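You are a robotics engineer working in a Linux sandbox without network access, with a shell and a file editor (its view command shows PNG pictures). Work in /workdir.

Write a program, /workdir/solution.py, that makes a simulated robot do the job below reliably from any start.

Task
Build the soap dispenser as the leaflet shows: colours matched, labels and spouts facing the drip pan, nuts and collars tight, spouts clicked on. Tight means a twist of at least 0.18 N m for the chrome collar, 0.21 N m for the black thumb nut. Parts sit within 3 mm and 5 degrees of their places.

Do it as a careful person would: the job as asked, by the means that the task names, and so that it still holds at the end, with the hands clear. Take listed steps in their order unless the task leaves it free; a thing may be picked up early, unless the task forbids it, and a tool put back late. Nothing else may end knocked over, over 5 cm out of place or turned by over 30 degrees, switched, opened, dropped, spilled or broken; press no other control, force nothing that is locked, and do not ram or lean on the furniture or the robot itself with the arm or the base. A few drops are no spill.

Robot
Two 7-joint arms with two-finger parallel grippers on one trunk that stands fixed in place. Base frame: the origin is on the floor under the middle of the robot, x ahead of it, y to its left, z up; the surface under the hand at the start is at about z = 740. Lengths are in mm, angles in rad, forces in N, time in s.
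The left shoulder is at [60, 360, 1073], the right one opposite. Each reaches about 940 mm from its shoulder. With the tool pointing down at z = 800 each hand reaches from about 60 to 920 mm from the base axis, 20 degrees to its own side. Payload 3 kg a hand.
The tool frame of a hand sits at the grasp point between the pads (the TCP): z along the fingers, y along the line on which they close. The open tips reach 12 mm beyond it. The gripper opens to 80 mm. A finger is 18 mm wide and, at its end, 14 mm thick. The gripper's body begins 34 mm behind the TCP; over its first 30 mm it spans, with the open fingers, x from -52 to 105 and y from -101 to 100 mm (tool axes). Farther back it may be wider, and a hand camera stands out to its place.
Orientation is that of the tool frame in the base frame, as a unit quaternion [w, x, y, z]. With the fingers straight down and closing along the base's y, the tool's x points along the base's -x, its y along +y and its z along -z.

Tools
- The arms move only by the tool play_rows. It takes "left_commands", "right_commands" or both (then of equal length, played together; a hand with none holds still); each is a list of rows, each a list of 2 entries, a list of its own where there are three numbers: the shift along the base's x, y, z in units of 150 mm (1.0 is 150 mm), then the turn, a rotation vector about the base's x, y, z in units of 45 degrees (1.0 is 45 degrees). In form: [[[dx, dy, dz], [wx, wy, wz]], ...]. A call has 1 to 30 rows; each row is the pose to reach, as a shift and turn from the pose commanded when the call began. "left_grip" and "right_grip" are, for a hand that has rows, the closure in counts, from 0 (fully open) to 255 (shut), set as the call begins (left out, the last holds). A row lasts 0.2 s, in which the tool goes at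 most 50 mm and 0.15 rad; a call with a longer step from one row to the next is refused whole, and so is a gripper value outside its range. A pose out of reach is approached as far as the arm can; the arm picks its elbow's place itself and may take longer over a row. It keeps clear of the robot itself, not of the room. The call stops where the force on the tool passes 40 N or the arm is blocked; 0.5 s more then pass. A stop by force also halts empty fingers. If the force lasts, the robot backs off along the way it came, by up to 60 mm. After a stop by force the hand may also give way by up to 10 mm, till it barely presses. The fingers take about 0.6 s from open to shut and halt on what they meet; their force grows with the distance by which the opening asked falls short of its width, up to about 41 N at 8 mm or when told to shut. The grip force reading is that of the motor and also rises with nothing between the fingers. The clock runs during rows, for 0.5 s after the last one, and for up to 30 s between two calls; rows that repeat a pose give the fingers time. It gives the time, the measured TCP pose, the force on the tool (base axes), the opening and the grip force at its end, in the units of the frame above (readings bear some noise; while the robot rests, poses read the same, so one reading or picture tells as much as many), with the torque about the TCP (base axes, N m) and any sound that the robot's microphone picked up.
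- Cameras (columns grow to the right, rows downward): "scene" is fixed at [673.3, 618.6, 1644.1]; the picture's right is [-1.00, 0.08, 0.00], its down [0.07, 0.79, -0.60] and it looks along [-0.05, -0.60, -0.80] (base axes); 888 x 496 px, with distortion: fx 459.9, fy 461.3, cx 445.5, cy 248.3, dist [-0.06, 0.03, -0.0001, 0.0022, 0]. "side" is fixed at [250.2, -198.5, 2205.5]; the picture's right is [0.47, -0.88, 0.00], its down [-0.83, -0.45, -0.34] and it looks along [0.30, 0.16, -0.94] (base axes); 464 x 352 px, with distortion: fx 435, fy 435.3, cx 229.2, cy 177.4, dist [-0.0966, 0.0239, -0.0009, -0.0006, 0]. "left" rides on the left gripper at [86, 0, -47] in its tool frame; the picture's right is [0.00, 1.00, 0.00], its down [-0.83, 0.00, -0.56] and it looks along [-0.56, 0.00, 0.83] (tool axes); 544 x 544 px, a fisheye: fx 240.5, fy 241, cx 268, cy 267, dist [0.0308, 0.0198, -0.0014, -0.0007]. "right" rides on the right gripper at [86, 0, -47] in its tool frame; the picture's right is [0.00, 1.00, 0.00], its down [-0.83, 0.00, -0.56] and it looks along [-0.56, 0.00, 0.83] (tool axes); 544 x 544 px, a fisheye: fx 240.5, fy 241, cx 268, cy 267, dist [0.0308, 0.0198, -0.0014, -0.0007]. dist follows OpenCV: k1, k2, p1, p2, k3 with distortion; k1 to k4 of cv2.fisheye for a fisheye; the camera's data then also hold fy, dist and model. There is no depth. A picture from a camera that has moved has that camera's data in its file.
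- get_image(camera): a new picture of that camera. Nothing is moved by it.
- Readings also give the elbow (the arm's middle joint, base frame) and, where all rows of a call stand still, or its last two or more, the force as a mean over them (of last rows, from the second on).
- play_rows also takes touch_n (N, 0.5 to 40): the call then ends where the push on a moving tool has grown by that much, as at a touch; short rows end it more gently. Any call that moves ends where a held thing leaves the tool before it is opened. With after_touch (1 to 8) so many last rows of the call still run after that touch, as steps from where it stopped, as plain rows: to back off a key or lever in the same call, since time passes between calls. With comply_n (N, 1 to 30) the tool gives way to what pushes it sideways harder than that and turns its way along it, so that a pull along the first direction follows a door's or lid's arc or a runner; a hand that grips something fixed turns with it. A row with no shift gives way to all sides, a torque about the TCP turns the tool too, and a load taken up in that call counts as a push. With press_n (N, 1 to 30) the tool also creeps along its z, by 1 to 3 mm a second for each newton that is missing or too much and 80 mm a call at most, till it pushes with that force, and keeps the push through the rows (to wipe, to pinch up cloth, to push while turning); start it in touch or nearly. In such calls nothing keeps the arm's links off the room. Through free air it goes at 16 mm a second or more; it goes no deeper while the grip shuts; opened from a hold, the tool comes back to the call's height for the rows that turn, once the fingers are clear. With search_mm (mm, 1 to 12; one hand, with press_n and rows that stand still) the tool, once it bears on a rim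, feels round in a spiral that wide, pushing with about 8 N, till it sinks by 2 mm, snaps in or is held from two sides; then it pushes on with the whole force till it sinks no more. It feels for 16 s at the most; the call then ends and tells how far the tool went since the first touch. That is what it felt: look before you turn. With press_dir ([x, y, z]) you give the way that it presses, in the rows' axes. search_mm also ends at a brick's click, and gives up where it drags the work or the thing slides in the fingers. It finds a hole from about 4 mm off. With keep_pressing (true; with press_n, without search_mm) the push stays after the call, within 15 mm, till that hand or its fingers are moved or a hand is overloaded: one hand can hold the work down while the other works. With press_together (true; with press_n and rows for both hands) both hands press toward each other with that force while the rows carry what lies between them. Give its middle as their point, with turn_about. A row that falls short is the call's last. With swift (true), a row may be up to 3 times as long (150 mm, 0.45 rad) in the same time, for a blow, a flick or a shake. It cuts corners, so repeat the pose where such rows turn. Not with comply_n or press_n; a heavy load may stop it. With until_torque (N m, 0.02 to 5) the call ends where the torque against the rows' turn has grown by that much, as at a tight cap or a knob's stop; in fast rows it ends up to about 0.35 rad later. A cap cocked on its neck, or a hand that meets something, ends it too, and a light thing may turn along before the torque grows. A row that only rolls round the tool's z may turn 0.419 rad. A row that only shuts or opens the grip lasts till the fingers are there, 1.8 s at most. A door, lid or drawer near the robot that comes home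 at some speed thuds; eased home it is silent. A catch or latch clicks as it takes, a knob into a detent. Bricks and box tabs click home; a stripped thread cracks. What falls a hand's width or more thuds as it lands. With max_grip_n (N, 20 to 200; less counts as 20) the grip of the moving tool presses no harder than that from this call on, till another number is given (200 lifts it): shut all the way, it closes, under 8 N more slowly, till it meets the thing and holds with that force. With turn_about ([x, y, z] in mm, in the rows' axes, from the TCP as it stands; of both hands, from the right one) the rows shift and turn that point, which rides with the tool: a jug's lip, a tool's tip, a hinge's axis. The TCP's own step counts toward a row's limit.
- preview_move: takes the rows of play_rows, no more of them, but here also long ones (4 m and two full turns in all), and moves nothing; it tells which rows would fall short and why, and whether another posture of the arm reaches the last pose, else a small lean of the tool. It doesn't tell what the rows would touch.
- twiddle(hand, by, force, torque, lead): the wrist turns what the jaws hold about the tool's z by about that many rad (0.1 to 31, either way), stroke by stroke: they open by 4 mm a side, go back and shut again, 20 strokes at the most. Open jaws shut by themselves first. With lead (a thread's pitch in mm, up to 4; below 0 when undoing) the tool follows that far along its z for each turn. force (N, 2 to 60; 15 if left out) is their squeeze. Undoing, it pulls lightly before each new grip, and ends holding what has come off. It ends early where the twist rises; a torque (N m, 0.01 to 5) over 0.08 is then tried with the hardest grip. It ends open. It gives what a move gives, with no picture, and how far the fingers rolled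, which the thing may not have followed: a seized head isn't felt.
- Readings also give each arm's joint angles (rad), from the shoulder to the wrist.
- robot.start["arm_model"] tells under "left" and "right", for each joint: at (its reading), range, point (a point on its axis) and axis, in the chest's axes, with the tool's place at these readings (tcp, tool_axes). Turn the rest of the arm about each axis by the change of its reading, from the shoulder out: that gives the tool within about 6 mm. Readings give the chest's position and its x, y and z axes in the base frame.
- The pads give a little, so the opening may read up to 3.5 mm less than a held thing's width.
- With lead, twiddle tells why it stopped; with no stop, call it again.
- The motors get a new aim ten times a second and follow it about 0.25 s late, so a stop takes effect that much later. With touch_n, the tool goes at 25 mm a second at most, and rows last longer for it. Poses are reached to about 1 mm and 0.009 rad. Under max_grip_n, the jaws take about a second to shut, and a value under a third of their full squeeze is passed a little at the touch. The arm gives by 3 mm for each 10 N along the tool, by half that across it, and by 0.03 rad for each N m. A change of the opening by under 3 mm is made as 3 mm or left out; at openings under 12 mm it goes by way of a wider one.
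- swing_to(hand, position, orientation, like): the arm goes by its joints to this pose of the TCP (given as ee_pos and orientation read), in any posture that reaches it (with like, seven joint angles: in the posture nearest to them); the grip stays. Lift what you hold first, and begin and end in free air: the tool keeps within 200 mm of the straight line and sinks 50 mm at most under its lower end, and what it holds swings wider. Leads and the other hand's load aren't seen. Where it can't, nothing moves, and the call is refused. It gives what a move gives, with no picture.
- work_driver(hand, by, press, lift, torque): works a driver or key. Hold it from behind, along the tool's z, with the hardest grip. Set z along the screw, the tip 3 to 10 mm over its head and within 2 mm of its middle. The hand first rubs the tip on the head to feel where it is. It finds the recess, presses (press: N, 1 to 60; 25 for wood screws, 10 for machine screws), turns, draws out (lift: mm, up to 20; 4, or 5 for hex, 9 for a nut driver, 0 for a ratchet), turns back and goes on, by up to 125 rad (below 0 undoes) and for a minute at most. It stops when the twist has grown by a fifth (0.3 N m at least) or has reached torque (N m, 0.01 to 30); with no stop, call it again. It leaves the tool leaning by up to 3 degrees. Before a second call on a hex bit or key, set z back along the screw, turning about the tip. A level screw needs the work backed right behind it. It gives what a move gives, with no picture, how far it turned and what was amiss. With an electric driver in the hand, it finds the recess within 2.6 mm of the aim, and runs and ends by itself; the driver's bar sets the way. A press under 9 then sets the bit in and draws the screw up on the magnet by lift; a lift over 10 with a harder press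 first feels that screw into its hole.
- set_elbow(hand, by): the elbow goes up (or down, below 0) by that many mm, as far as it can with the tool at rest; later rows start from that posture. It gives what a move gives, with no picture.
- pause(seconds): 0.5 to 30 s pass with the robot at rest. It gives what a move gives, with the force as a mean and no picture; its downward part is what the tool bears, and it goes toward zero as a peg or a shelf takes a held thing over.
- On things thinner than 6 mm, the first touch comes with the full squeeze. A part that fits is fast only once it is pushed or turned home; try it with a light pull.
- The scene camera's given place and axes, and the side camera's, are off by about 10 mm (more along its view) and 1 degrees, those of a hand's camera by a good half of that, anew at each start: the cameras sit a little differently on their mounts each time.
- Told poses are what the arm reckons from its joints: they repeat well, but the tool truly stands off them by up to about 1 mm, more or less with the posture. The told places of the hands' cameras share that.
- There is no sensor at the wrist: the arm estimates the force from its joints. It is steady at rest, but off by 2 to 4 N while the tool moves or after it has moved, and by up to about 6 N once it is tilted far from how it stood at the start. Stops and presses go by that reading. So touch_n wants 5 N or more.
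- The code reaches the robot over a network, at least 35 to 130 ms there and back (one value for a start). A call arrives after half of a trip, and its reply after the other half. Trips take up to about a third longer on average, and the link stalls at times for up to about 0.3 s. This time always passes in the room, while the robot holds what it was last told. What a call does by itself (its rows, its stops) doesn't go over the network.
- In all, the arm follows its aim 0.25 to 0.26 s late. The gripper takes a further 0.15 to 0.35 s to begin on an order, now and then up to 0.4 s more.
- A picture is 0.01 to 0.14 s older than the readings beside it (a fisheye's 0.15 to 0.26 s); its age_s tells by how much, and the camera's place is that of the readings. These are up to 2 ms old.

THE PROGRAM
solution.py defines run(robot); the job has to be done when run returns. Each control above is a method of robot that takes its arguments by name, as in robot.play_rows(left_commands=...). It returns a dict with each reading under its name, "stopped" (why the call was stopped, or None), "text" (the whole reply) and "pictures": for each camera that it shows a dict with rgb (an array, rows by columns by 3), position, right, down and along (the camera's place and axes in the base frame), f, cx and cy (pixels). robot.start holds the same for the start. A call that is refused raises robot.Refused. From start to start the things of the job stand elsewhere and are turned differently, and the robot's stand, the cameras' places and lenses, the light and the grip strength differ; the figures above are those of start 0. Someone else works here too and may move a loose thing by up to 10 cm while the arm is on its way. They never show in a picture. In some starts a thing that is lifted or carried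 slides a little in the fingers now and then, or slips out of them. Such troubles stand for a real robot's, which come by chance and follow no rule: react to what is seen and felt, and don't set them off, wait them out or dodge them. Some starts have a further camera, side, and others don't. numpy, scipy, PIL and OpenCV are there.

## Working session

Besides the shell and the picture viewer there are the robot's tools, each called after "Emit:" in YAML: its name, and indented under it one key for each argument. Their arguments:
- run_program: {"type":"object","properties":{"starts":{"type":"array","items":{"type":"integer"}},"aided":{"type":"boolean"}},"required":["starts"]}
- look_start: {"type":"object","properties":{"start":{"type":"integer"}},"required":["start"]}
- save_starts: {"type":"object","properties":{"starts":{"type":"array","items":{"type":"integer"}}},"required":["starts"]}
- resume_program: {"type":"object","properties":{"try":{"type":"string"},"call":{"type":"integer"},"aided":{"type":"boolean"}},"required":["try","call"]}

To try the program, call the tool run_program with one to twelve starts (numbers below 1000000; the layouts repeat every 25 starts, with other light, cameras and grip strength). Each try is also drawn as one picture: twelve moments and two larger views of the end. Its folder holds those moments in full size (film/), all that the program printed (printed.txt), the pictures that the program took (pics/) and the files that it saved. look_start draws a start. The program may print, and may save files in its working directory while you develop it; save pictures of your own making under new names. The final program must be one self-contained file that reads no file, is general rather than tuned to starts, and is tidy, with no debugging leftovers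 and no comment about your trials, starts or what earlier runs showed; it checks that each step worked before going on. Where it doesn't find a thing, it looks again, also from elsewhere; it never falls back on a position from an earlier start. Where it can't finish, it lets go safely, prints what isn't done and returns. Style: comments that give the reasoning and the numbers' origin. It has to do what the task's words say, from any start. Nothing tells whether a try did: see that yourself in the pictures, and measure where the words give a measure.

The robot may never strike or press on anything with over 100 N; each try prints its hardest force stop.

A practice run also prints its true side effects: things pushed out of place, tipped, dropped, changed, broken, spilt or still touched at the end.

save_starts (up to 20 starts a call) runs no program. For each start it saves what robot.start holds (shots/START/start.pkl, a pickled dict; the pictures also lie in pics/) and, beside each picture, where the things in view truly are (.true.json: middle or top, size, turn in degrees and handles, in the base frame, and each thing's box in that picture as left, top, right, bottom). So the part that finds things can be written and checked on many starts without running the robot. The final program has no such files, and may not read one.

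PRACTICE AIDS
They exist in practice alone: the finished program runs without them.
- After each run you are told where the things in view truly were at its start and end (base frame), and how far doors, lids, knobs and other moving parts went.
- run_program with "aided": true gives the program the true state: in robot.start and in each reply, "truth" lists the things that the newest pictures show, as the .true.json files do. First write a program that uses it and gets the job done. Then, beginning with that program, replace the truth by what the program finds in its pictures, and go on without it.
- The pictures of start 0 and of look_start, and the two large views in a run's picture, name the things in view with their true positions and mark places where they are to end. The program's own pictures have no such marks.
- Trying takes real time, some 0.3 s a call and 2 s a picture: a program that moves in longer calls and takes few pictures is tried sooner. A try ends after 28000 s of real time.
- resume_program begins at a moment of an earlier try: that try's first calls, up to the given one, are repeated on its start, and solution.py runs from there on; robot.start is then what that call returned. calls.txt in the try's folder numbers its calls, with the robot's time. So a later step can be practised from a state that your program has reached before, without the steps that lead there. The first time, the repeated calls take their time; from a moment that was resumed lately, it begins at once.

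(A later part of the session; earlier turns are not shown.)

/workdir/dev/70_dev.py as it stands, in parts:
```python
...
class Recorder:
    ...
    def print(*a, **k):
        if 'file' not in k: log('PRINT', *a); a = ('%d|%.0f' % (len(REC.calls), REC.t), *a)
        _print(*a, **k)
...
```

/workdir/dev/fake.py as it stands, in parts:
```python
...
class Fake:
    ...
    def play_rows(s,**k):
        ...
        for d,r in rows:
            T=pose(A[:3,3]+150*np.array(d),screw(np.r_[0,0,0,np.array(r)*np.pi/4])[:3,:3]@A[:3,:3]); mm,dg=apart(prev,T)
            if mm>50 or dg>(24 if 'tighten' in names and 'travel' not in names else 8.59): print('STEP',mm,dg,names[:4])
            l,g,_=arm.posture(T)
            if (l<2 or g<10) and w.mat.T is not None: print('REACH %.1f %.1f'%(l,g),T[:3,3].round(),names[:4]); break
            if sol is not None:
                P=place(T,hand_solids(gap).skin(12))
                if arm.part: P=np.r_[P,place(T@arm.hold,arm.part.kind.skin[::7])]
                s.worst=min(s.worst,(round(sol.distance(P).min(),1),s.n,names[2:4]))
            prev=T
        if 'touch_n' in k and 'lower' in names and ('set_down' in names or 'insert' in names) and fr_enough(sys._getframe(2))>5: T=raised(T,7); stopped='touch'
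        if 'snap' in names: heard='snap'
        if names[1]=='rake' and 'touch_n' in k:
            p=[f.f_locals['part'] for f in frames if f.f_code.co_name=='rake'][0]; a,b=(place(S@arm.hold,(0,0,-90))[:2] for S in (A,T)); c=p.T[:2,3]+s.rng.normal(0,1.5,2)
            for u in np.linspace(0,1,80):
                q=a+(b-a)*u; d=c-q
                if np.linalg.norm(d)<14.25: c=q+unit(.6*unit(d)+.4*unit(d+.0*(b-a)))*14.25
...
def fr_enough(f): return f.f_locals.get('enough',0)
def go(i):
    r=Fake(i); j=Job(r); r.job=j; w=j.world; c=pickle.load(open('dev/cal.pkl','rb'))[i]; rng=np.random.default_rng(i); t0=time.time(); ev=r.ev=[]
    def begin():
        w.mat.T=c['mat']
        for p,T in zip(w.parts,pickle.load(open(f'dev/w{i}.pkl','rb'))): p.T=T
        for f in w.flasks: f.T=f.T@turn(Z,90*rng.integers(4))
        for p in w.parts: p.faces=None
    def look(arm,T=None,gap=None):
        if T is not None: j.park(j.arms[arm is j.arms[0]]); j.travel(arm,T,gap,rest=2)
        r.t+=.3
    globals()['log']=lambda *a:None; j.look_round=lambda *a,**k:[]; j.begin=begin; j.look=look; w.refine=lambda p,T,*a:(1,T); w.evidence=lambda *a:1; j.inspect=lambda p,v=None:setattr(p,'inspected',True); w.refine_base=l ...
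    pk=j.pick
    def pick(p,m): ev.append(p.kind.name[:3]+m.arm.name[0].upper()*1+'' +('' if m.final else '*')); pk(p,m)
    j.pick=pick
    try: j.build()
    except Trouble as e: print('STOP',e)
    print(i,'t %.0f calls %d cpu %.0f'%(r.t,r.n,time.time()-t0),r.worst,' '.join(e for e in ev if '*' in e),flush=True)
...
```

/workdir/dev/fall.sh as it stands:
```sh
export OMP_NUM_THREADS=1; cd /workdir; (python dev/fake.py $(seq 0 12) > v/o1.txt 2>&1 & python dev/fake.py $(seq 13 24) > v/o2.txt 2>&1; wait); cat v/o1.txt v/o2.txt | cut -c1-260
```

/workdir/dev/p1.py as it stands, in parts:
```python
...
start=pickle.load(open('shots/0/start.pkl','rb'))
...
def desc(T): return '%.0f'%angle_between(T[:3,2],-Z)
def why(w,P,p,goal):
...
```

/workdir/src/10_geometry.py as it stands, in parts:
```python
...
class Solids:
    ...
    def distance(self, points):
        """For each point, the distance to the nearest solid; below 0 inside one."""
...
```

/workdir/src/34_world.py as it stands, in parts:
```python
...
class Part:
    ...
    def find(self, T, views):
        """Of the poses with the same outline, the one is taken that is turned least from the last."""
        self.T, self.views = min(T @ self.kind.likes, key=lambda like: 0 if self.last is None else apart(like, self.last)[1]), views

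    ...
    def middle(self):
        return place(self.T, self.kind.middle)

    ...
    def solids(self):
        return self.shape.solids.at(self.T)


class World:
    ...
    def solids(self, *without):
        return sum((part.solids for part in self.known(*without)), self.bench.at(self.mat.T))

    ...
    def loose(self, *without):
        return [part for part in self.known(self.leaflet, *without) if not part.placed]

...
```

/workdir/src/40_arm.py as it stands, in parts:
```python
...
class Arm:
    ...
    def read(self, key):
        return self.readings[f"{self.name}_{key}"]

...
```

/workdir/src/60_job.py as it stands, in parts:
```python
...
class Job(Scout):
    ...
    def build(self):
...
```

```bash
cd /workdir && bash dev/fall.sh | sed 's/np.float64//'
```

```text
0 t 972 calls 467 cpu 37 ((9.2), 31, ['fit_in', 'advance']) barR* flaL* colL* spoR* spoL*
1 t 923 calls 453 cpu 35 ((9.2), 31, ['fit_in', 'advance']) barR* flaL* colR* spoR*
2 t 937 calls 455 cpu 38 ((7.5), 439, ['fit_in', 'advance']) barR* colL* colL* spoR*
bar: no hand can get at it
Traceback (most recent call last):
  File "/workdir/dev/fake.py", line 59, in <module>
    for a in sys.argv[1:]: go(int(a))
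                           ~~^^^^^^^^
  File "/workdir/dev/fake.py", line 55, in go
    try: j.build()
         ~~~~~~~^^
  File "/workdir/src/60_job.py", line 37, in build
    self.bring(to_come[0], to_come)
    ~~~~~~~~~~^^^^^^^^^^^^^^^^^^^^^
  File "/workdir/src/60_job.py", line 50, in bring
    if self.advance(part, to_come, away):
       ~~~~~~~~~~~~^^^^^^^^^^^^^^^^^^^^^
  File "/workdir/src/60_job.py", line 62, in advance
    self.find(part)
    ~~~~~~~~~^^^^^^
  File "/workdir/src/55_scout.py", line 208, in find
    self.search_table(self.survey(), strict)
    ~~~~~~~~~~~~~~~~~^^^^^^^^^^^^^^^^^^^^^^^
  File "/workdir/src/55_scout.py", line 91, in search_table
    self.world.search(self.missing(), views, (x - 203, y - 570), (x + 262, y + 570), strict)
    ~~~~~~~~~~~~~~~~~^^^^^^^^^^^^^^^^^^^^^^^^^^^^^^^^^^^^^^^^^^^^^^^^^^^^^^^^^^^^^^^^^^^^^^^
  File "/workdir/src/34_world.py", line 298, in search
    if part.last is not None and (near := self.best_views(part, part.last, views)):
                                          ~~~~~~~~~~~~~~~^^^^^^^^^^^^^^^^^^^^^^^^
  File "/workdir/src/34_world.py", line 140, in best_views
    worth = [(view.sees(points) & ~others.hide(points, view.eye, -1)).mean()
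              ^^^^^^^^^
AttributeError: 'NoneType' object has no attribute 'sees'
13 t 914 calls 452 cpu 30 ((9.2), 31, ['fit_in', 'advance']) barR* flaL* nutL* colL*
STOP the green tile could not be put in its place
14 t 400 calls 245 cpu 17 ((14.5), 7, ['fit_in', 'advance']) tilL* tilL* tilL* tilL* tilL* tilL* tilL* tilL* tilL* tilL* tilL* tilL* tilL* tilL* tilL* tilL* tilL* tilL* tilL* tilL*
15 t 926 calls 451 cpu 38 ((7.2), 435, ['fit_in', 'advance']) barR* flaL* nutL* nutL*
16 t 985 calls 477 cpu 43 ((9.2), 31, ['fit_in', 'advance']) barR* flaL* nutL* colL* spoR* spoR*
17 t 899 calls 441 cpu 36 ((7.0), 425, ['fit_in', 'advance']) barR* flaL* nutL*
18 t 955 calls 471 cpu 38 ((8.6), 255, ['advance', 'bring']) barR* nutL* rake*(795,-237) rake*(775,-227) colL* colL* spoR*
19 t 957 calls 463 cpu 34 ((7.9), 437, ['fit_in', 'advance']) barR* nutL* colL* colL* spoR*
20 t 863 calls 429 cpu 31 ((9.2), 30, ['fit_in', 'advance']) barL* spoR*
orange spout: no hand can get at it
Traceback (most recent call last):
  File "/workdir/dev/fake.py", line 59, in <module>
    for a in sys.argv[1:]: go(int(a))
                           ~~^^^^^^^^
  File "/workdir/dev/fake.py", line 55, in go
    try: j.build()
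         ~~~~~~~^^
  File "/workdir/src/60_job.py", line 37, in build
    self.bring(to_come[0], to_come)
    ~~~~~~~~~~^^^^^^^^^^^^^^^^^^^^^
  File "/workdir/src/60_job.py", line 50, in bring
    if self.advance(part, to_come, away):
       ~~~~~~~~~~~~^^^^^^^^^^^^^^^^^^^^^
  File "/workdir/src/60_job.py", line 62, in advance
    self.find(part)
    ~~~~~~~~~^^^^^^
  File "/workdir/src/55_scout.py", line 208, in find
    self.search_table(self.survey(), strict)
    ~~~~~~~~~~~~~~~~~^^^^^^^^^^^^^^^^^^^^^^^
  File "/workdir/src/55_scout.py", line 91, in search_table
    self.world.search(self.missing(), views, (x - 203, y - 570), (x + 262, y + 570), strict)
    ~~~~~~~~~~~~~~~~~^^^^^^^^^^^^^^^^^^^^^^^^^^^^^^^^^^^^^^^^^^^^^^^^^^^^^^^^^^^^^^^^^^^^^^^
  File "/workdir/src/34_world.py", line 298, in search
    if part.last is not None and (near := self.best_views(part, part.last, views)):
                                          ~~~~~~~~~~~~~~~^^^^^^^^^^^^^^^^^^^^^^^^
  File "/workdir/src/34_world.py", line 140, in best_views
    worth = [(view.sees(points) & ~others.hide(points, view.eye, -1)).mean()
              ^^^^^^^^^
AttributeError: 'NoneType' object has no attribute 'sees'
```

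```bash
cd /workdir && python - <<'E'
s=open('dev/fake.py').read()
s=s.replace("    try: j.build()\n","""    def find(p):
        if p.T is None: p.T=p.last; globals()['G']=j.planner.grasps; print(i,p.name,why(w,j.planner,p,p.seat),[(q.name,q.middle.round()) for q in w.loose(p) if q.solids.distance(p.middle[None])[0]<200]); raise KeyError
    j.find=find
    if os.environ.get('V'):
        pl=j.planner.plan
        def plan(p,goal,aside=False,away=()):
            m=pl(p,goal,aside,away); print('plan',p.name,p.middle.round(),aside,m and (m.arm.name,desc(m.start@m.grasp),desc(m.to@m.grasp),m.final,m.to[:3,3].round(),round(m.cost,1))); return m
        j.planner.plan=plan
    try: j.build()
    except KeyError: pass
""")
s=s.replace("def go(i):","src=open('dev/p1.py').read(); exec(src[src.index('def desc'):src.index('def sim')])\ndef go(i):")
s=s.replace("round(sol.distance(P).min(),1)","float(round(sol.distance(P).min(),1))")
open('dev/fake.py','w').write(s)
E
export OMP_NUM_THREADS=1; (V=1 python dev/fake.py 3 2>&1 | tail -22 > v/o1.txt; V=1 python dev/fake.py 14 2>&1 | head -6 >> v/o1.txt) & V=1 python dev/fake.py 21 2>&1 | tail -3 > v/o2.txt; wait; cat v/o1.txt v/o2.txt | cut -c1-420
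```

```text
plan purple tile [627. 215. 762.] False ('right', '21', '21', np.True_, array([ 749., -132.,  760.]), np.float64(4.4))
plan bar [871. -60. 762.] True None
plan green flask [877. 273. 804.] False ('left', '7', '7', np.True_, array([784.,  12., 760.]), np.float64(2.8))
plan bar [871. -60. 762.] True None
plan orange flask [760. 365. 796.] False ('left', '14', '14', np.True_, array([784., -60., 760.]), np.float64(3.9))
plan bar [871. -60. 762.] True None
plan purple flask [951. 223. 796.] False ('left', '35', '35', np.False_, array([635., -62., 748.]), np.float64(15.5))
plan bar [871. -60. 762.] True None
plan purple flask [635. -62. 803.] False ('right', '0', '0', np.True_, array([ 784., -132.,  760.]), np.float64(0.5))
plan bar [871. -60. 762.] False None
plan bar [871. -60. 762.] False None
plan bar [871. -60. 762.] False None
plan bar [871. -60. 762.] False None
plan bar [871. -60. 762.] False None
plan bar [871. -60. 762.] False None
plan bar [871. -60. 762.] False None
plan bar [871. -60. 762.] False None
plan bar [871. -60. 762.] False None
bar: no hand can get at it
3 bar  take at [871. -60. 762.] t0 -57.4 r 21 body orange flask [805. -79. 796.] put ok
 []
3 t 202 calls 103 cpu 18 (9.2, 30, ['fit_in', 'advance']) flaL*
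plan pan [634. -10. 755.] False ('left', '0', '0', np.True_, array([713., -60., 760.]), np.float64(0.4))
plan grid [ 629. -290.  758.] False ('right', '0', '0', np.True_, array([713., -60., 764.]), np.float64(0.5))
plan green tile [628. 285. 762.] False None
plan green tile [628. 285. 762.] False None
plan green tile [628. 285. 762.] False ('left', '41', '41', np.False_, array([628., 216., 748.]), np.float64(25.7))
plan purple tile [628. 215. 762.] True ('left', '0', '0', False, array([628., 216., 748.]), np.float64(14.0))
21 orange spout  take at [ 908. -200.  760.] t0 -28.4 r 28 body bench [ 842. -259.  817.] put ok
 [('purple spout', array([ 777., -373.,  760.]))]
21 t 940 calls 460 cpu 38 (8.9, 268, ['advance', 'bring']) barR* flaL* nutL* rake*(844,-158) rake*(872,-151) rake*(858,-126) rake*(886,-133) colL* colL*
```

```bash
cd /workdir && wc src/*.py && cat src/10_geometry.py src/20_parts.py
```

```text
   258   1427  10930 src/10_geometry.py
   233   1393   9624 src/20_parts.py
   234   1646  12798 src/30_vision.py
   121    897   7531 src/32_search.py
   373   2835  22577 src/34_world.py
   176   1192   8965 src/40_arm.py
   279   2645  19140 src/50_plan.py
   239   1553  12685 src/55_scout.py
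   405   2411  20827 src/60_job.py
  2318  15999 125077 total
import contextlib
import copy
import itertools
import types

import cv2
import numpy as np
from scipy import ndimage
from scipy.optimize import linprog
from scipy.spatial.transform import Rotation
from scipy.stats import siegelslopes

# --------------------------------------------------------------------------------------------
# Geometry. Lengths are in mm, angles in degrees unless said otherwise; a pose is a 4 x 4 matrix.
# --------------------------------------------------------------------------------------------

X, Y, Z = np.eye(3)


def unit(v):
    v = np.asarray(v, float)
    return v / (np.linalg.norm(v, axis=-1, keepdims=True) + 1e-12)


def pose(position=(0, 0, 0), axes=np.eye(3)):
    T = np.eye(4)
    T[:3, :3], T[:3, 3] = axes, position
    return T


def shift(*by):
    return pose(by if len(by) == 3 else by[0])


def raised(T, by):
    return shift(0, 0, by) @ T


def turn(axis, degrees):
    return pose(axes=Rotation.from_rotvec(unit(axis) * np.radians(degrees)).as_matrix())


def inverse(T):
    return pose(-T[:3, :3].T @ T[:3, 3], T[:3, :3].T)


def place(T, points):
    return np.asarray(points, float) @ T[:3, :3].T + T[:3, 3]


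def about(point, T):
    """The motion T, with its turn taken about a point instead of the origin."""
    return shift(point) @ T @ shift(-np.asarray(point, float))


def screw(step):
    """The pose for a shift (mm) and a rotation vector (rad), given as six numbers."""
    return pose(step[:3], Rotation.from_rotvec(step[3:6]).as_matrix())


def rotation_vector(T):
    return Rotation.from_matrix(T[:3, :3]).as_rotvec()


def unscrew(T):
    return np.r_[T[:3, 3], rotation_vector(T)]


def angle_between(a, b):
    return np.degrees(np.arccos(np.clip(unit(a) @ unit(b), -1, 1)))


def swing(a, b):
    """The shortest turn that takes direction a to direction b."""
    axis = np.cross(a, b)
    if np.linalg.norm(axis) < 1e-9:
        axis = np.cross(a, X if abs(unit(a)[0]) < 0.9 else Y)
    return turn(axis, angle_between(a, b))


def apart(A, B):
    """How far two poses differ: (mm, degrees)."""
    return np.linalg.norm(A[:3, 3] - B[:3, 3]), np.degrees(np.linalg.norm(rotation_vector(inverse(A) @ B)))


def heading(v):
    return np.degrees(np.arctan2(v[1], v[0]))


def wrap(degrees):
    return (degrees + 180) % 360 - 180


class Solids:
    """Boxes and cylinders (round about their z). They hide things and stand in the hand's way."""

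    def __init__(self, frames=(), halves=(), rounds=(), fillets=()):
        self.frames = np.array(frames, float).reshape(-1, 4, 4)
        self.halves = np.array(halves, float).reshape(-1, 3)
        self.rounds = np.array(rounds, bool)
        self.fillets = np.array(fillets, float)

    def __add__(self, other):
        return Solids(*(np.concatenate([getattr(self, k), getattr(other, k)])
                        for k in ("frames", "halves", "rounds", "fillets")))

    def at(self, T):
        return Solids(T @ self.frames, self.halves, self.rounds, self.fillets)

    def only(self, keep):
        return Solids(self.frames[keep], self.halves[keep], self.rounds[keep], self.fillets[keep])

    def local(self, points):
        return (points[None] - self.frames[:, None, :3, 3]) @ self.frames[:, :3, :3]

    def distance(self, points):
        """For each point, the distance to the nearest solid; below 0 inside one."""
        if not len(self.frames) or not len(points):
            return np.full(len(points), 1e3)
        p = np.abs(self.local(points))
        q = p - self.halves[:, None]
        r = self.rounds
        q[r, :, 0] = np.hypot(p[r, :, 0], p[r, :, 1]) - self.halves[r, :1]
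        q[r, :, 1] = -1e3
        outside = np.sqrt((np.maximum(q, 0) ** 2).sum(-1))
        return (outside + np.minimum(q.max(-1), 0)).min(0)

    def cut(self, points, ends, grow):
        """Where the ways from the points to the ends enter and leave each solid, from 0 to 1."""
        half = np.maximum(self.halves + np.reshape(grow, (-1, 1)), 0.05)[:, None]
        a = self.local(points)
        d = self.local(ends) - a
        d[np.abs(d) < 1e-9] = 1e-9
        t0, t1 = (-half - a) / d, (half - a) / d
        enter, leave = np.minimum(t0, t1).max(-1), np.maximum(t0, t1).min(-1)
        r = self.rounds
        if r.any():
            aa, dd = a[r, :, :2], d[r, :, :2]
            qa, qb = (dd * dd).sum(-1), (aa * dd).sum(-1)
            disc = qb * qb - qa * ((aa * aa).sum(-1) - half[r, :, 0] ** 2)
            root = np.sqrt(np.maximum(disc, 0))
            enter[r] = np.where(disc > 0, np.maximum(enter[r], (-qb - root) / qa), np.inf)
            leave[r] = np.minimum(leave[r], (-qb + root) / qa)
        return enter, leave

    def hide(self, points, eye, grow=0.0):
        """Which of the points cannot be seen from the eye."""
        if not len(self.frames) or not len(points):
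            return np.zeros(len(points), bool)
        # Only solids near the bundle of sight lines need the exact test.
        middle = points.mean(0)
        to_eye = eye - middle
        centres = self.frames[:, :3, 3] - middle
        along = np.clip(centres @ to_eye / (to_eye @ to_eye), 0, 1)
        off = np.linalg.norm(centres - along[:, None] * to_eye, axis=1)
        spread = np.linalg.norm(points - middle, axis=1).max()
        near = self.only(off < spread + np.linalg.norm(self.halves, axis=1) + abs(grow))
        # A solid shrinks by a little more than its fillet takes off a corner (0.3 r), so that it
        # does not hide its own edges.
        enter, leave = near.cut(points, eye[None], grow - 0.2 - 0.32 * near.fillets)
        return ((enter < leave) & (leave > 0) & (enter < 1)).any(0)

    def skin(self, spacing):
        """Points spread over the solids' surfaces."""
        out = []
        for frame, half, is_round in zip(self.frames, self.halves, self.rounds):
            axes = [np.linspace(-h, h, int(np.ceil(2 * h / spacing)) + 1) for h in half]
            if is_round:
                rings = [(half[0], z) for z in axes[2]]
                rings += [(r, z) for r in np.arange(0, half[0] - 1, spacing) for z in (-half[2], half[2])]
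                for r, z in rings:
                    a = np.linspace(0, 2 * np.pi, int(2 * np.pi * r / spacing) + 4, endpoint=False)
                    out.append(place(frame, np.stack([r * np.cos(a), r * np.sin(a), z + 0 * a], 1)))
            else:
                p = np.stack(np.meshgrid(*axes), -1).reshape(-1, 3)
                out.append(place(frame, p[(np.abs(p) > half - 1e-6).any(1)]))
        return np.concatenate(out) if out else np.zeros((0, 3))


class Shape:
    """A part's model: points along the edges that pictures show, and the solids it is made of.

    Each edge point has a tangent, the normals of the two faces that meet there, and a radius by
    which the edge is rounded. The side of a cylinder is its axis with that radius and no faces.
    """

    def __init__(self, spacing=2.5):
        self.spacing = spacing
        self.edges = np.zeros((0, 14))
        self.solids = Solids()

    def add(self, points, tangent, face1, face2, radius=0.0, crease=True):
        n = len(points)
        columns = [np.broadcast_to(c, (n, 3)) for c in (points, tangent, face1, face2)]
        self.edges = np.vstack([self.edges, np.column_stack(columns + [np.full(n, radius), np.full(n, crease)])])

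    def line(self, a, b, face1, face2, radius=0.0, crease=True):
        a, b = np.array(a, float), np.array(b, float)
        n = max(1, int(np.linalg.norm(b - a) / self.spacing + 0.537))
        self.add(a + np.outer((np.arange(n) + 0.5) / n, b - a), unit(b - a), face1, face2, radius, crease)

    def ring(self, radius, z, up, outward=1, fillet=0.0, centre=(0, 0), crease=True):
        """The rim of a cylinder's end (facing up or down), or of a hole in it (outward = -1)."""
        n = max(10, int(2 * np.pi * radius / self.spacing + 0.537))
        a = (np.arange(n) + 0.5) * 2 * np.pi / n
        out = np.stack([np.cos(a), np.sin(a), 0 * a], 1)
        self.add(out * (radius - outward * fillet) + [*centre, z - up * fillet], np.cross(Z, out),
                 outward * out, up * Z, fillet, crease)

    def block(self, low, high, fillet=0.0, frame=np.eye(4), is_round=False):
        low, high = np.array(low, float), np.array(high, float)
        self.solids += Solids([frame @ shift((low + high) / 2)], [(high - low) / 2], [is_round], [fillet])

    def box(self, low, high, fillet=0.0, frame=np.eye(4), crease=True, foot=True, solid=True):
        if solid:
            self.block(low, high, fillet, frame)
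        inner = np.array([np.add(low, fillet), np.subtract(high, fillet)], float)
        for k, i, j in itertools.product(range(3), range(2), range(2)):
            u, v = (k + 1) % 3, (k + 2) % 3
            ends = inner.copy()
            ends[:, u], ends[:, v] = inner[i, u], inner[j, v]
            if foot or ends[1, 2] > inner[0, 2]:
                self.line(*place(frame, ends), (2 * i - 1) * frame[:3, u], (2 * j - 1) * frame[:3, v], fillet, crease)

    def cylinder(self, radius, z0, z1, fillet=0.0, centre=(0, 0), ends=(-1, 1), sides=True):
        cx, cy = centre
        self.block((cx - radius, cy - radius, z0), (cx + radius, cy + radius, z1), fillet, is_round=True)
        for up in ends:
            self.ring(radius, z1 if up > 0 else z0, up, 1, fillet, centre)
        if sides:
            bottom, top = (cx, cy, z0 + fillet), (cx, cy, z1 - fillet)
            self.line(bottom, top, 0 * Z, 0 * Z, radius)
            self.line(top, bottom, 0 * Z, 0 * Z, radius)

    def join(self, other, T):
        e = other.edges
        turned = [e[:, k:k + 3] @ T[:3, :3].T for k in (3, 6, 9)]
        self.edges = np.vstack([self.edges, np.column_stack([place(T, e[:, :3]), *turned, e[:, 12:]])])
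        self.solids += other.solids.at(T)

    def contour(self, T, eye):
        """The edges that face the eye: points, tangents, outward normals, and which are outline."""
        e = self.edges
        points, tangent, face1, face2, radius = e[:, :3], e[:, 3:6], e[:, 6:9], e[:, 9:12], e[:, 12:13]
        sight = place(inverse(T), eye) - points
        across = sight - tangent * (sight * tangent).sum(1, keepdims=True)
        side = unit(np.cross(tangent, sight))
        both = face1 + face2
        side[(side * both).sum(1) < 0] *= -1
        front1, front2 = (face1 * sight).sum(1) > 0, (face2 * sight).sum(1) > 0
        outline = (front1 != front2) | ~both.any(1)
        # A rounded edge shows where the sight line grazes it.
        sine = np.minimum(radius / np.linalg.norm(across, axis=1, keepdims=True), 0.9)
        grazed = side * np.sqrt(1 - sine ** 2) + unit(across) * sine
        points = points + radius * np.where(outline[:, None], grazed, unit(both))
        keep = outline | (front1 & front2 & (e[:, 13] > 0))
        R = T[:3, :3]
        return place(T, points[keep]), tangent[keep] @ R.T, side[keep] @ R.T, outline[keep], np.flatnonzero(keep)


# --------------------------------------------------------------------------------------------
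# The kit. Sizes were measured in close-up pictures. A part's frame has z up and x away from the
# drip pan, as it sits in the dispenser.
# --------------------------------------------------------------------------------------------

TABLE, MAT = 740.0, 8.0                    # the table's height (from the task), the mat's thickness
PITCH, POSTS = 72.0, 130.0                 # from the middle pocket to the next, and to a post
POCKETS = {"green": PITCH, "orange": 0.0, "purple": -PITCH}      # as on the leaflet

# Where the kit's holders keep its parts, in the mat's frame.
HOLDERS = {"bar": [(123, 0, 12)], "tile": [(-120, y, 0) for y in (205, 275, 345)], "pump": [(110, y, 94) for y in (-230, -285, -340)]}

# Rows of points on a flask's label and on a tile's lettering; and the four turns that leave the
# part's outline as it is, but not its label.
LABELS = {"flask": (np.array([[(-24.5, y, z) for y in np.linspace(-10, 10, 7)] for z in np.linspace(38, 71, 9)]),
                    np.array([turn(Z, 90 * k) for k in range(4)])),
          "tile": (np.array([[(-2.0, y, z) for y in np.linspace(-16, 16, 33)] for z in (17, 18, 19)]),
                   np.array([np.eye(4)] + [about((0, 0, 14), turn(axis, 180)) for axis in (Z, X, Y)]))}

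# By how much a threaded part sinks till it is tight, the thread's pitch, the TCP's height over the
# tight part (the pads then cover it from first to last), its width, and the twist asked for (N m).
THREADS = {"nut": types.SimpleNamespace(sink=6.9, pitch=1.25, height=16, width=27, twist=0.21),
           "collar": types.SimpleNamespace(sink=5.5, pitch=2.75, height=18, width=34, twist=0.18)}


def hand_solids(gap):
    """The gripper in its tool frame: fingers (the first four solids), body, camera and wrist."""
    s = Shape()
    for side in (np.eye(4), turn(Z, 180)):
        s.block((-9, gap / 2, -7), (9, gap / 2 + 14.5, 12.25), frame=side)
        s.block((-10.5, gap / 2 + 1, -36), (10.5, gap / 2 + 26, -7), frame=side)
    s.block((-22, -102, -110), (22, 102, -34))
    s.block((-52, -17, -78), (-22, 17, -42))
    s.block((-45, -45, -210), (45, 45, -105), is_round=True)
    s.block((22, -17, -80), (105, 17, -47))
    return s.solids


def pads_shape():
    """The outline of the two black pads at full opening, as the hand's camera sees it."""
    s = Shape(1)
    for side in (1, -1):
        corners = np.array([(8.8, 43, 9.5), (8.8, 49.6, 9.5), (8.8, 49.6, -4.95),
                            (-10.35, 49.6, -4.95), (-10.35, 43, -4.95)]) * (1, side, 1)
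        for a, b in zip(corners, corners[1:]):
            s.line(a + unit(b - a), b - unit(b - a), X - Z, Z - X)
    return s


def mat_shape():
    s = Shape(12)
    s.box((-160, -390, -MAT), (160, 390, 0), foot=False)
    return s


def bench_shape():
    """In the mat's frame: the table, the mat, and what is fixed on and beside it."""
    s = Shape()
    s.block((-194, -594, -60), (420, 594, -MAT))
    s.block((-160, -390, -MAT), (160, 390, 0))
    s.block((90, -368, 90), (130, -202, 94))                     # the pump rack
    for y in (-368, -206):
        s.block((90, y, 0), (130, y + 4, 90))
    for y in (205, 275, 345):                                    # tile holders
        s.block((-125, y - 25, 0), (-115, y + 25, 9))
    for y in (-100, 100):                                        # the bar's rests
        s.block((105, y - 5, 0), (141, y + 5, 12))
    for y in (-215, -280, -345):                                 # pegs
        s.block((22, y - 3, 0), (28, y + 3, 9), is_round=True)
    s.block((72, 426, -MAT), (360, 610, 70))                     # the tub of cloths
    s.block((95, 440, 70), (330, 595, 85))
    return s


def leaflet_shape():
    """An A3 sheet on a stand that slopes by 60 degrees, with 10 mm to spare at each side."""
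    s = Shape(12)
    s.box((0, -220, -5), (305, 220, 1), frame=turn(Y, -60))
    s.block((-5, -220, 0), (5, 220, 8))
    return s


def base_shape():
    s = Shape(5)
    s.box((-100.4, -146.2, -12), (31.1, 146.2, 0), 1, crease=False)
    for y in POCKETS.values():
        for k in range(4):
            wall = shift(0, y, 0) @ turn(Z, 90 * k)
            s.block((25, -27.6, 0), (27.6, 27.6, 20.5), frame=wall)      # its flared lip shows no sharp edge
        for x in (-40, -32):                                     # the walls of the tile's slot
            s.block((x, y - 25, 0), (x + 2, y + 25, 10))
    for y in (-POSTS, POSTS):
        s.spacing = 4
        s.cylinder(8, 0, 90, centre=(0, y), ends=(1,))
        s.spacing = 2
        s.cylinder(4, 90, 107, 0.5, centre=(0, y), ends=(1,))
    return s


def bar_shape():
    s = Shape(5)
    s.box((-21, -145, 0), (21, 145, 5), 0.3, solid=False)
    s.spacing = 3
    for y in POCKETS.values():
        s.ring(13, 5, 1, -1, centre=(0, y))
    for y in (-POSTS, POSTS):
        s.ring(4.2, 5, 1, -1, centre=(0, y))
    for x in (-21, 13):
        s.block((x, -145, 0), (x + 8, 145, 5))
    for y0, y1 in ((-145, -85.5), (-58.5, -13.5), (13.5, 58.5), (85.5, 145)):
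        s.block((-13, y0, 0), (13, y1, 5))
    return s


def pan_shape():
    s = Shape(4)
    s.box((-23.5, -95, 0), (23.5, 95, 14), 1, crease=False, solid=False)
    s.block((-23.5, -95, 0), (23.5, 95, 4), 1)
    for k, (u, v) in enumerate([(23.5, 95), (95, 23.5)] * 2):
        s.block((u - 3, -v, 0), (u, v, 14), 1, turn(Z, 90 * k))
    return s


def grid_shape():
    s = Shape(6)
    for x in np.linspace(-18, 18, 5):
        s.box((x - 1.5, -87, 0), (x + 1.5, 87, 8), foot=abs(x) > 17)
    s.spacing = 2
    for y in (-91, -2, 87):
        s.box((-19.5, y, 0), (19.5, y + 4, 8), foot=y != -2)
    s.box((-2, -12, 8), (2, 12, 20), foot=False)
    return s


def tile_shape():
    s = Shape(2)
    s.box((-2, -22, 0), (2, 22, 28), 0.5, crease=False)
    return s


def flask_shape():
    s = Shape(3)
    s.box((-24, -24, 0), (24, 24, 90), 5, crease=False)
    s.spacing = 2
    s.cylinder(12, 90, 111, 0.7, ends=(1,))
    s.ring(8.5, 111, 1, -1)
    return s


def pump_shape():
    """The origin is under the flange."""
    s = Shape(1.5)
    s.cylinder(4, 11, 31, 0.5, ends=(1,))
    s.cylinder(7, 2, 11, 0.5, ends=(1,))
    s.cylinder(12, 0, 2, 0.3)
    s.spacing = 3
    s.cylinder(7.5, -26, 0, ends=(-1,))
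    s.cylinder(2.5, -90, -26, ends=())
    return s


def collar_shape():
    """Its side is a mirror and shows no edges; its top does."""
    s = Shape(2)
    s.block((-17, -17, 0), (17, 17, 17), 1, is_round=True)
    s.ring(16, 18, 1)
    s.ring(7.6, 18, 1, -1)
    return s


def nut_shape():
    """A knurled disc on a hub."""
    s = Shape(2)
    s.cylinder(8, 0, 4, ends=(-1,))
    s.cylinder(13.5, 4, 14.5, 0.5)
    s.ring(4, 14.5, 1, -1)
    s.ring(4, 0, -1, -1)
    return s


def spout_shape():
    s = Shape(2)
    s.cylinder(11.75, 0, 23, 1)
    s.ring(4.5, 0, -1, -1)
    s.box((-57.5, -3.8, -3.5), (-10, 3.8, 3.5), 0.5, shift(0, 0, 18.6) @ turn(Y, -3.5), crease=False)
    return s


class Kind:
    """What is known of a kind of part.

    entry: how far over its place it can first catch on a rim. fold: in how many turns about z it
    is the same part (0: in any turn); looks: the same for its outline alone. lying: the turns that
    bring it to rest in other ways than upright. seen: the evidence that it has to reach, which is
    more than other things of the kit give for its shape.
    """

    def __init__(self, name, shape, entry=0.0, fold=1, looks=None, tone=None, lying=(), seen=0.3):
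        self.name, self.shape, self.entry, self.fold, self.tone, self.seen = name, shape, entry, fold, tone, seen
        self.looks = fold if looks is None else looks
        self.label, self.likes = LABELS.get(name, (None, np.eye(4)[None]))
        self.skin = shape.solids.skin(3 if np.ptp(shape.edges[:, :3]) < 350 else 40)
        self.middle = (self.skin.min(0) + self.skin.max(0)) / 2
        self.radius = np.linalg.norm(self.skin - self.middle, axis=1).max()
        self.rests = [self.resting(R) for R in (np.eye(4), *lying)]
        self.stands = name not in ("tile", "pump")               # these need a holder to stay upright
        self.unheld = [rest for rest in self.rests if self.stands or abs(rest[2, 2]) < 0.5]

    def resting(self, R):
        """The pose that is turned so and has its lowest point at height 0."""
        return shift(0, 0, -place(R, self.skin)[:, 2].min()) @ R

    def nearest_rest(self, T):
        """The way of resting that is nearest to a pose, be it turned about its z to a like outline."""
        spins = np.arange(self.looks) * 360 / self.looks if self.looks else [heading(T[2]) - 90]
        return max((rest @ turn(Z, -spin) for rest in self.rests for spin in spins), key=lambda rest: rest[2, :3] @ T[2, :3])


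KINDS = {kind.name: kind for kind in (
    Kind("leaflet", leaflet_shape()),
    Kind("base", base_shape()),
    Kind("pan", pan_shape(), 5, 2, seen=0.55),
    Kind("grid", grid_shape(), 10.5, 2, seen=0.37),
    Kind("tile", tile_shape(), 8, 1, 2, lying=[turn(Y, 90), turn(Y, -90), turn(Y, 180)]),
    Kind("flask", flask_shape(), 21, 1, 4, lying=[turn(X, 90)]),
    Kind("bar", bar_shape(), 21, 2, seen=0.5),
    Kind("nut", nut_shape(), 5, 0, tone="black", lying=[turn(X, 90), turn(X, 180)]),
    Kind("pump", pump_shape(), 26, 0, lying=[turn(X, 84)]),
    Kind("collar", collar_shape(), 9, 0, seen=0.5),
    # On its side a spout rests on its cylinder and the tip of its arm; upside down, on its top.
    Kind("spout", spout_shape(), 11, lying=[turn(Y, -8) @ turn(X, 90), turn(Y, -8) @ turn(X, -90), turn(X, 180)]))}
```

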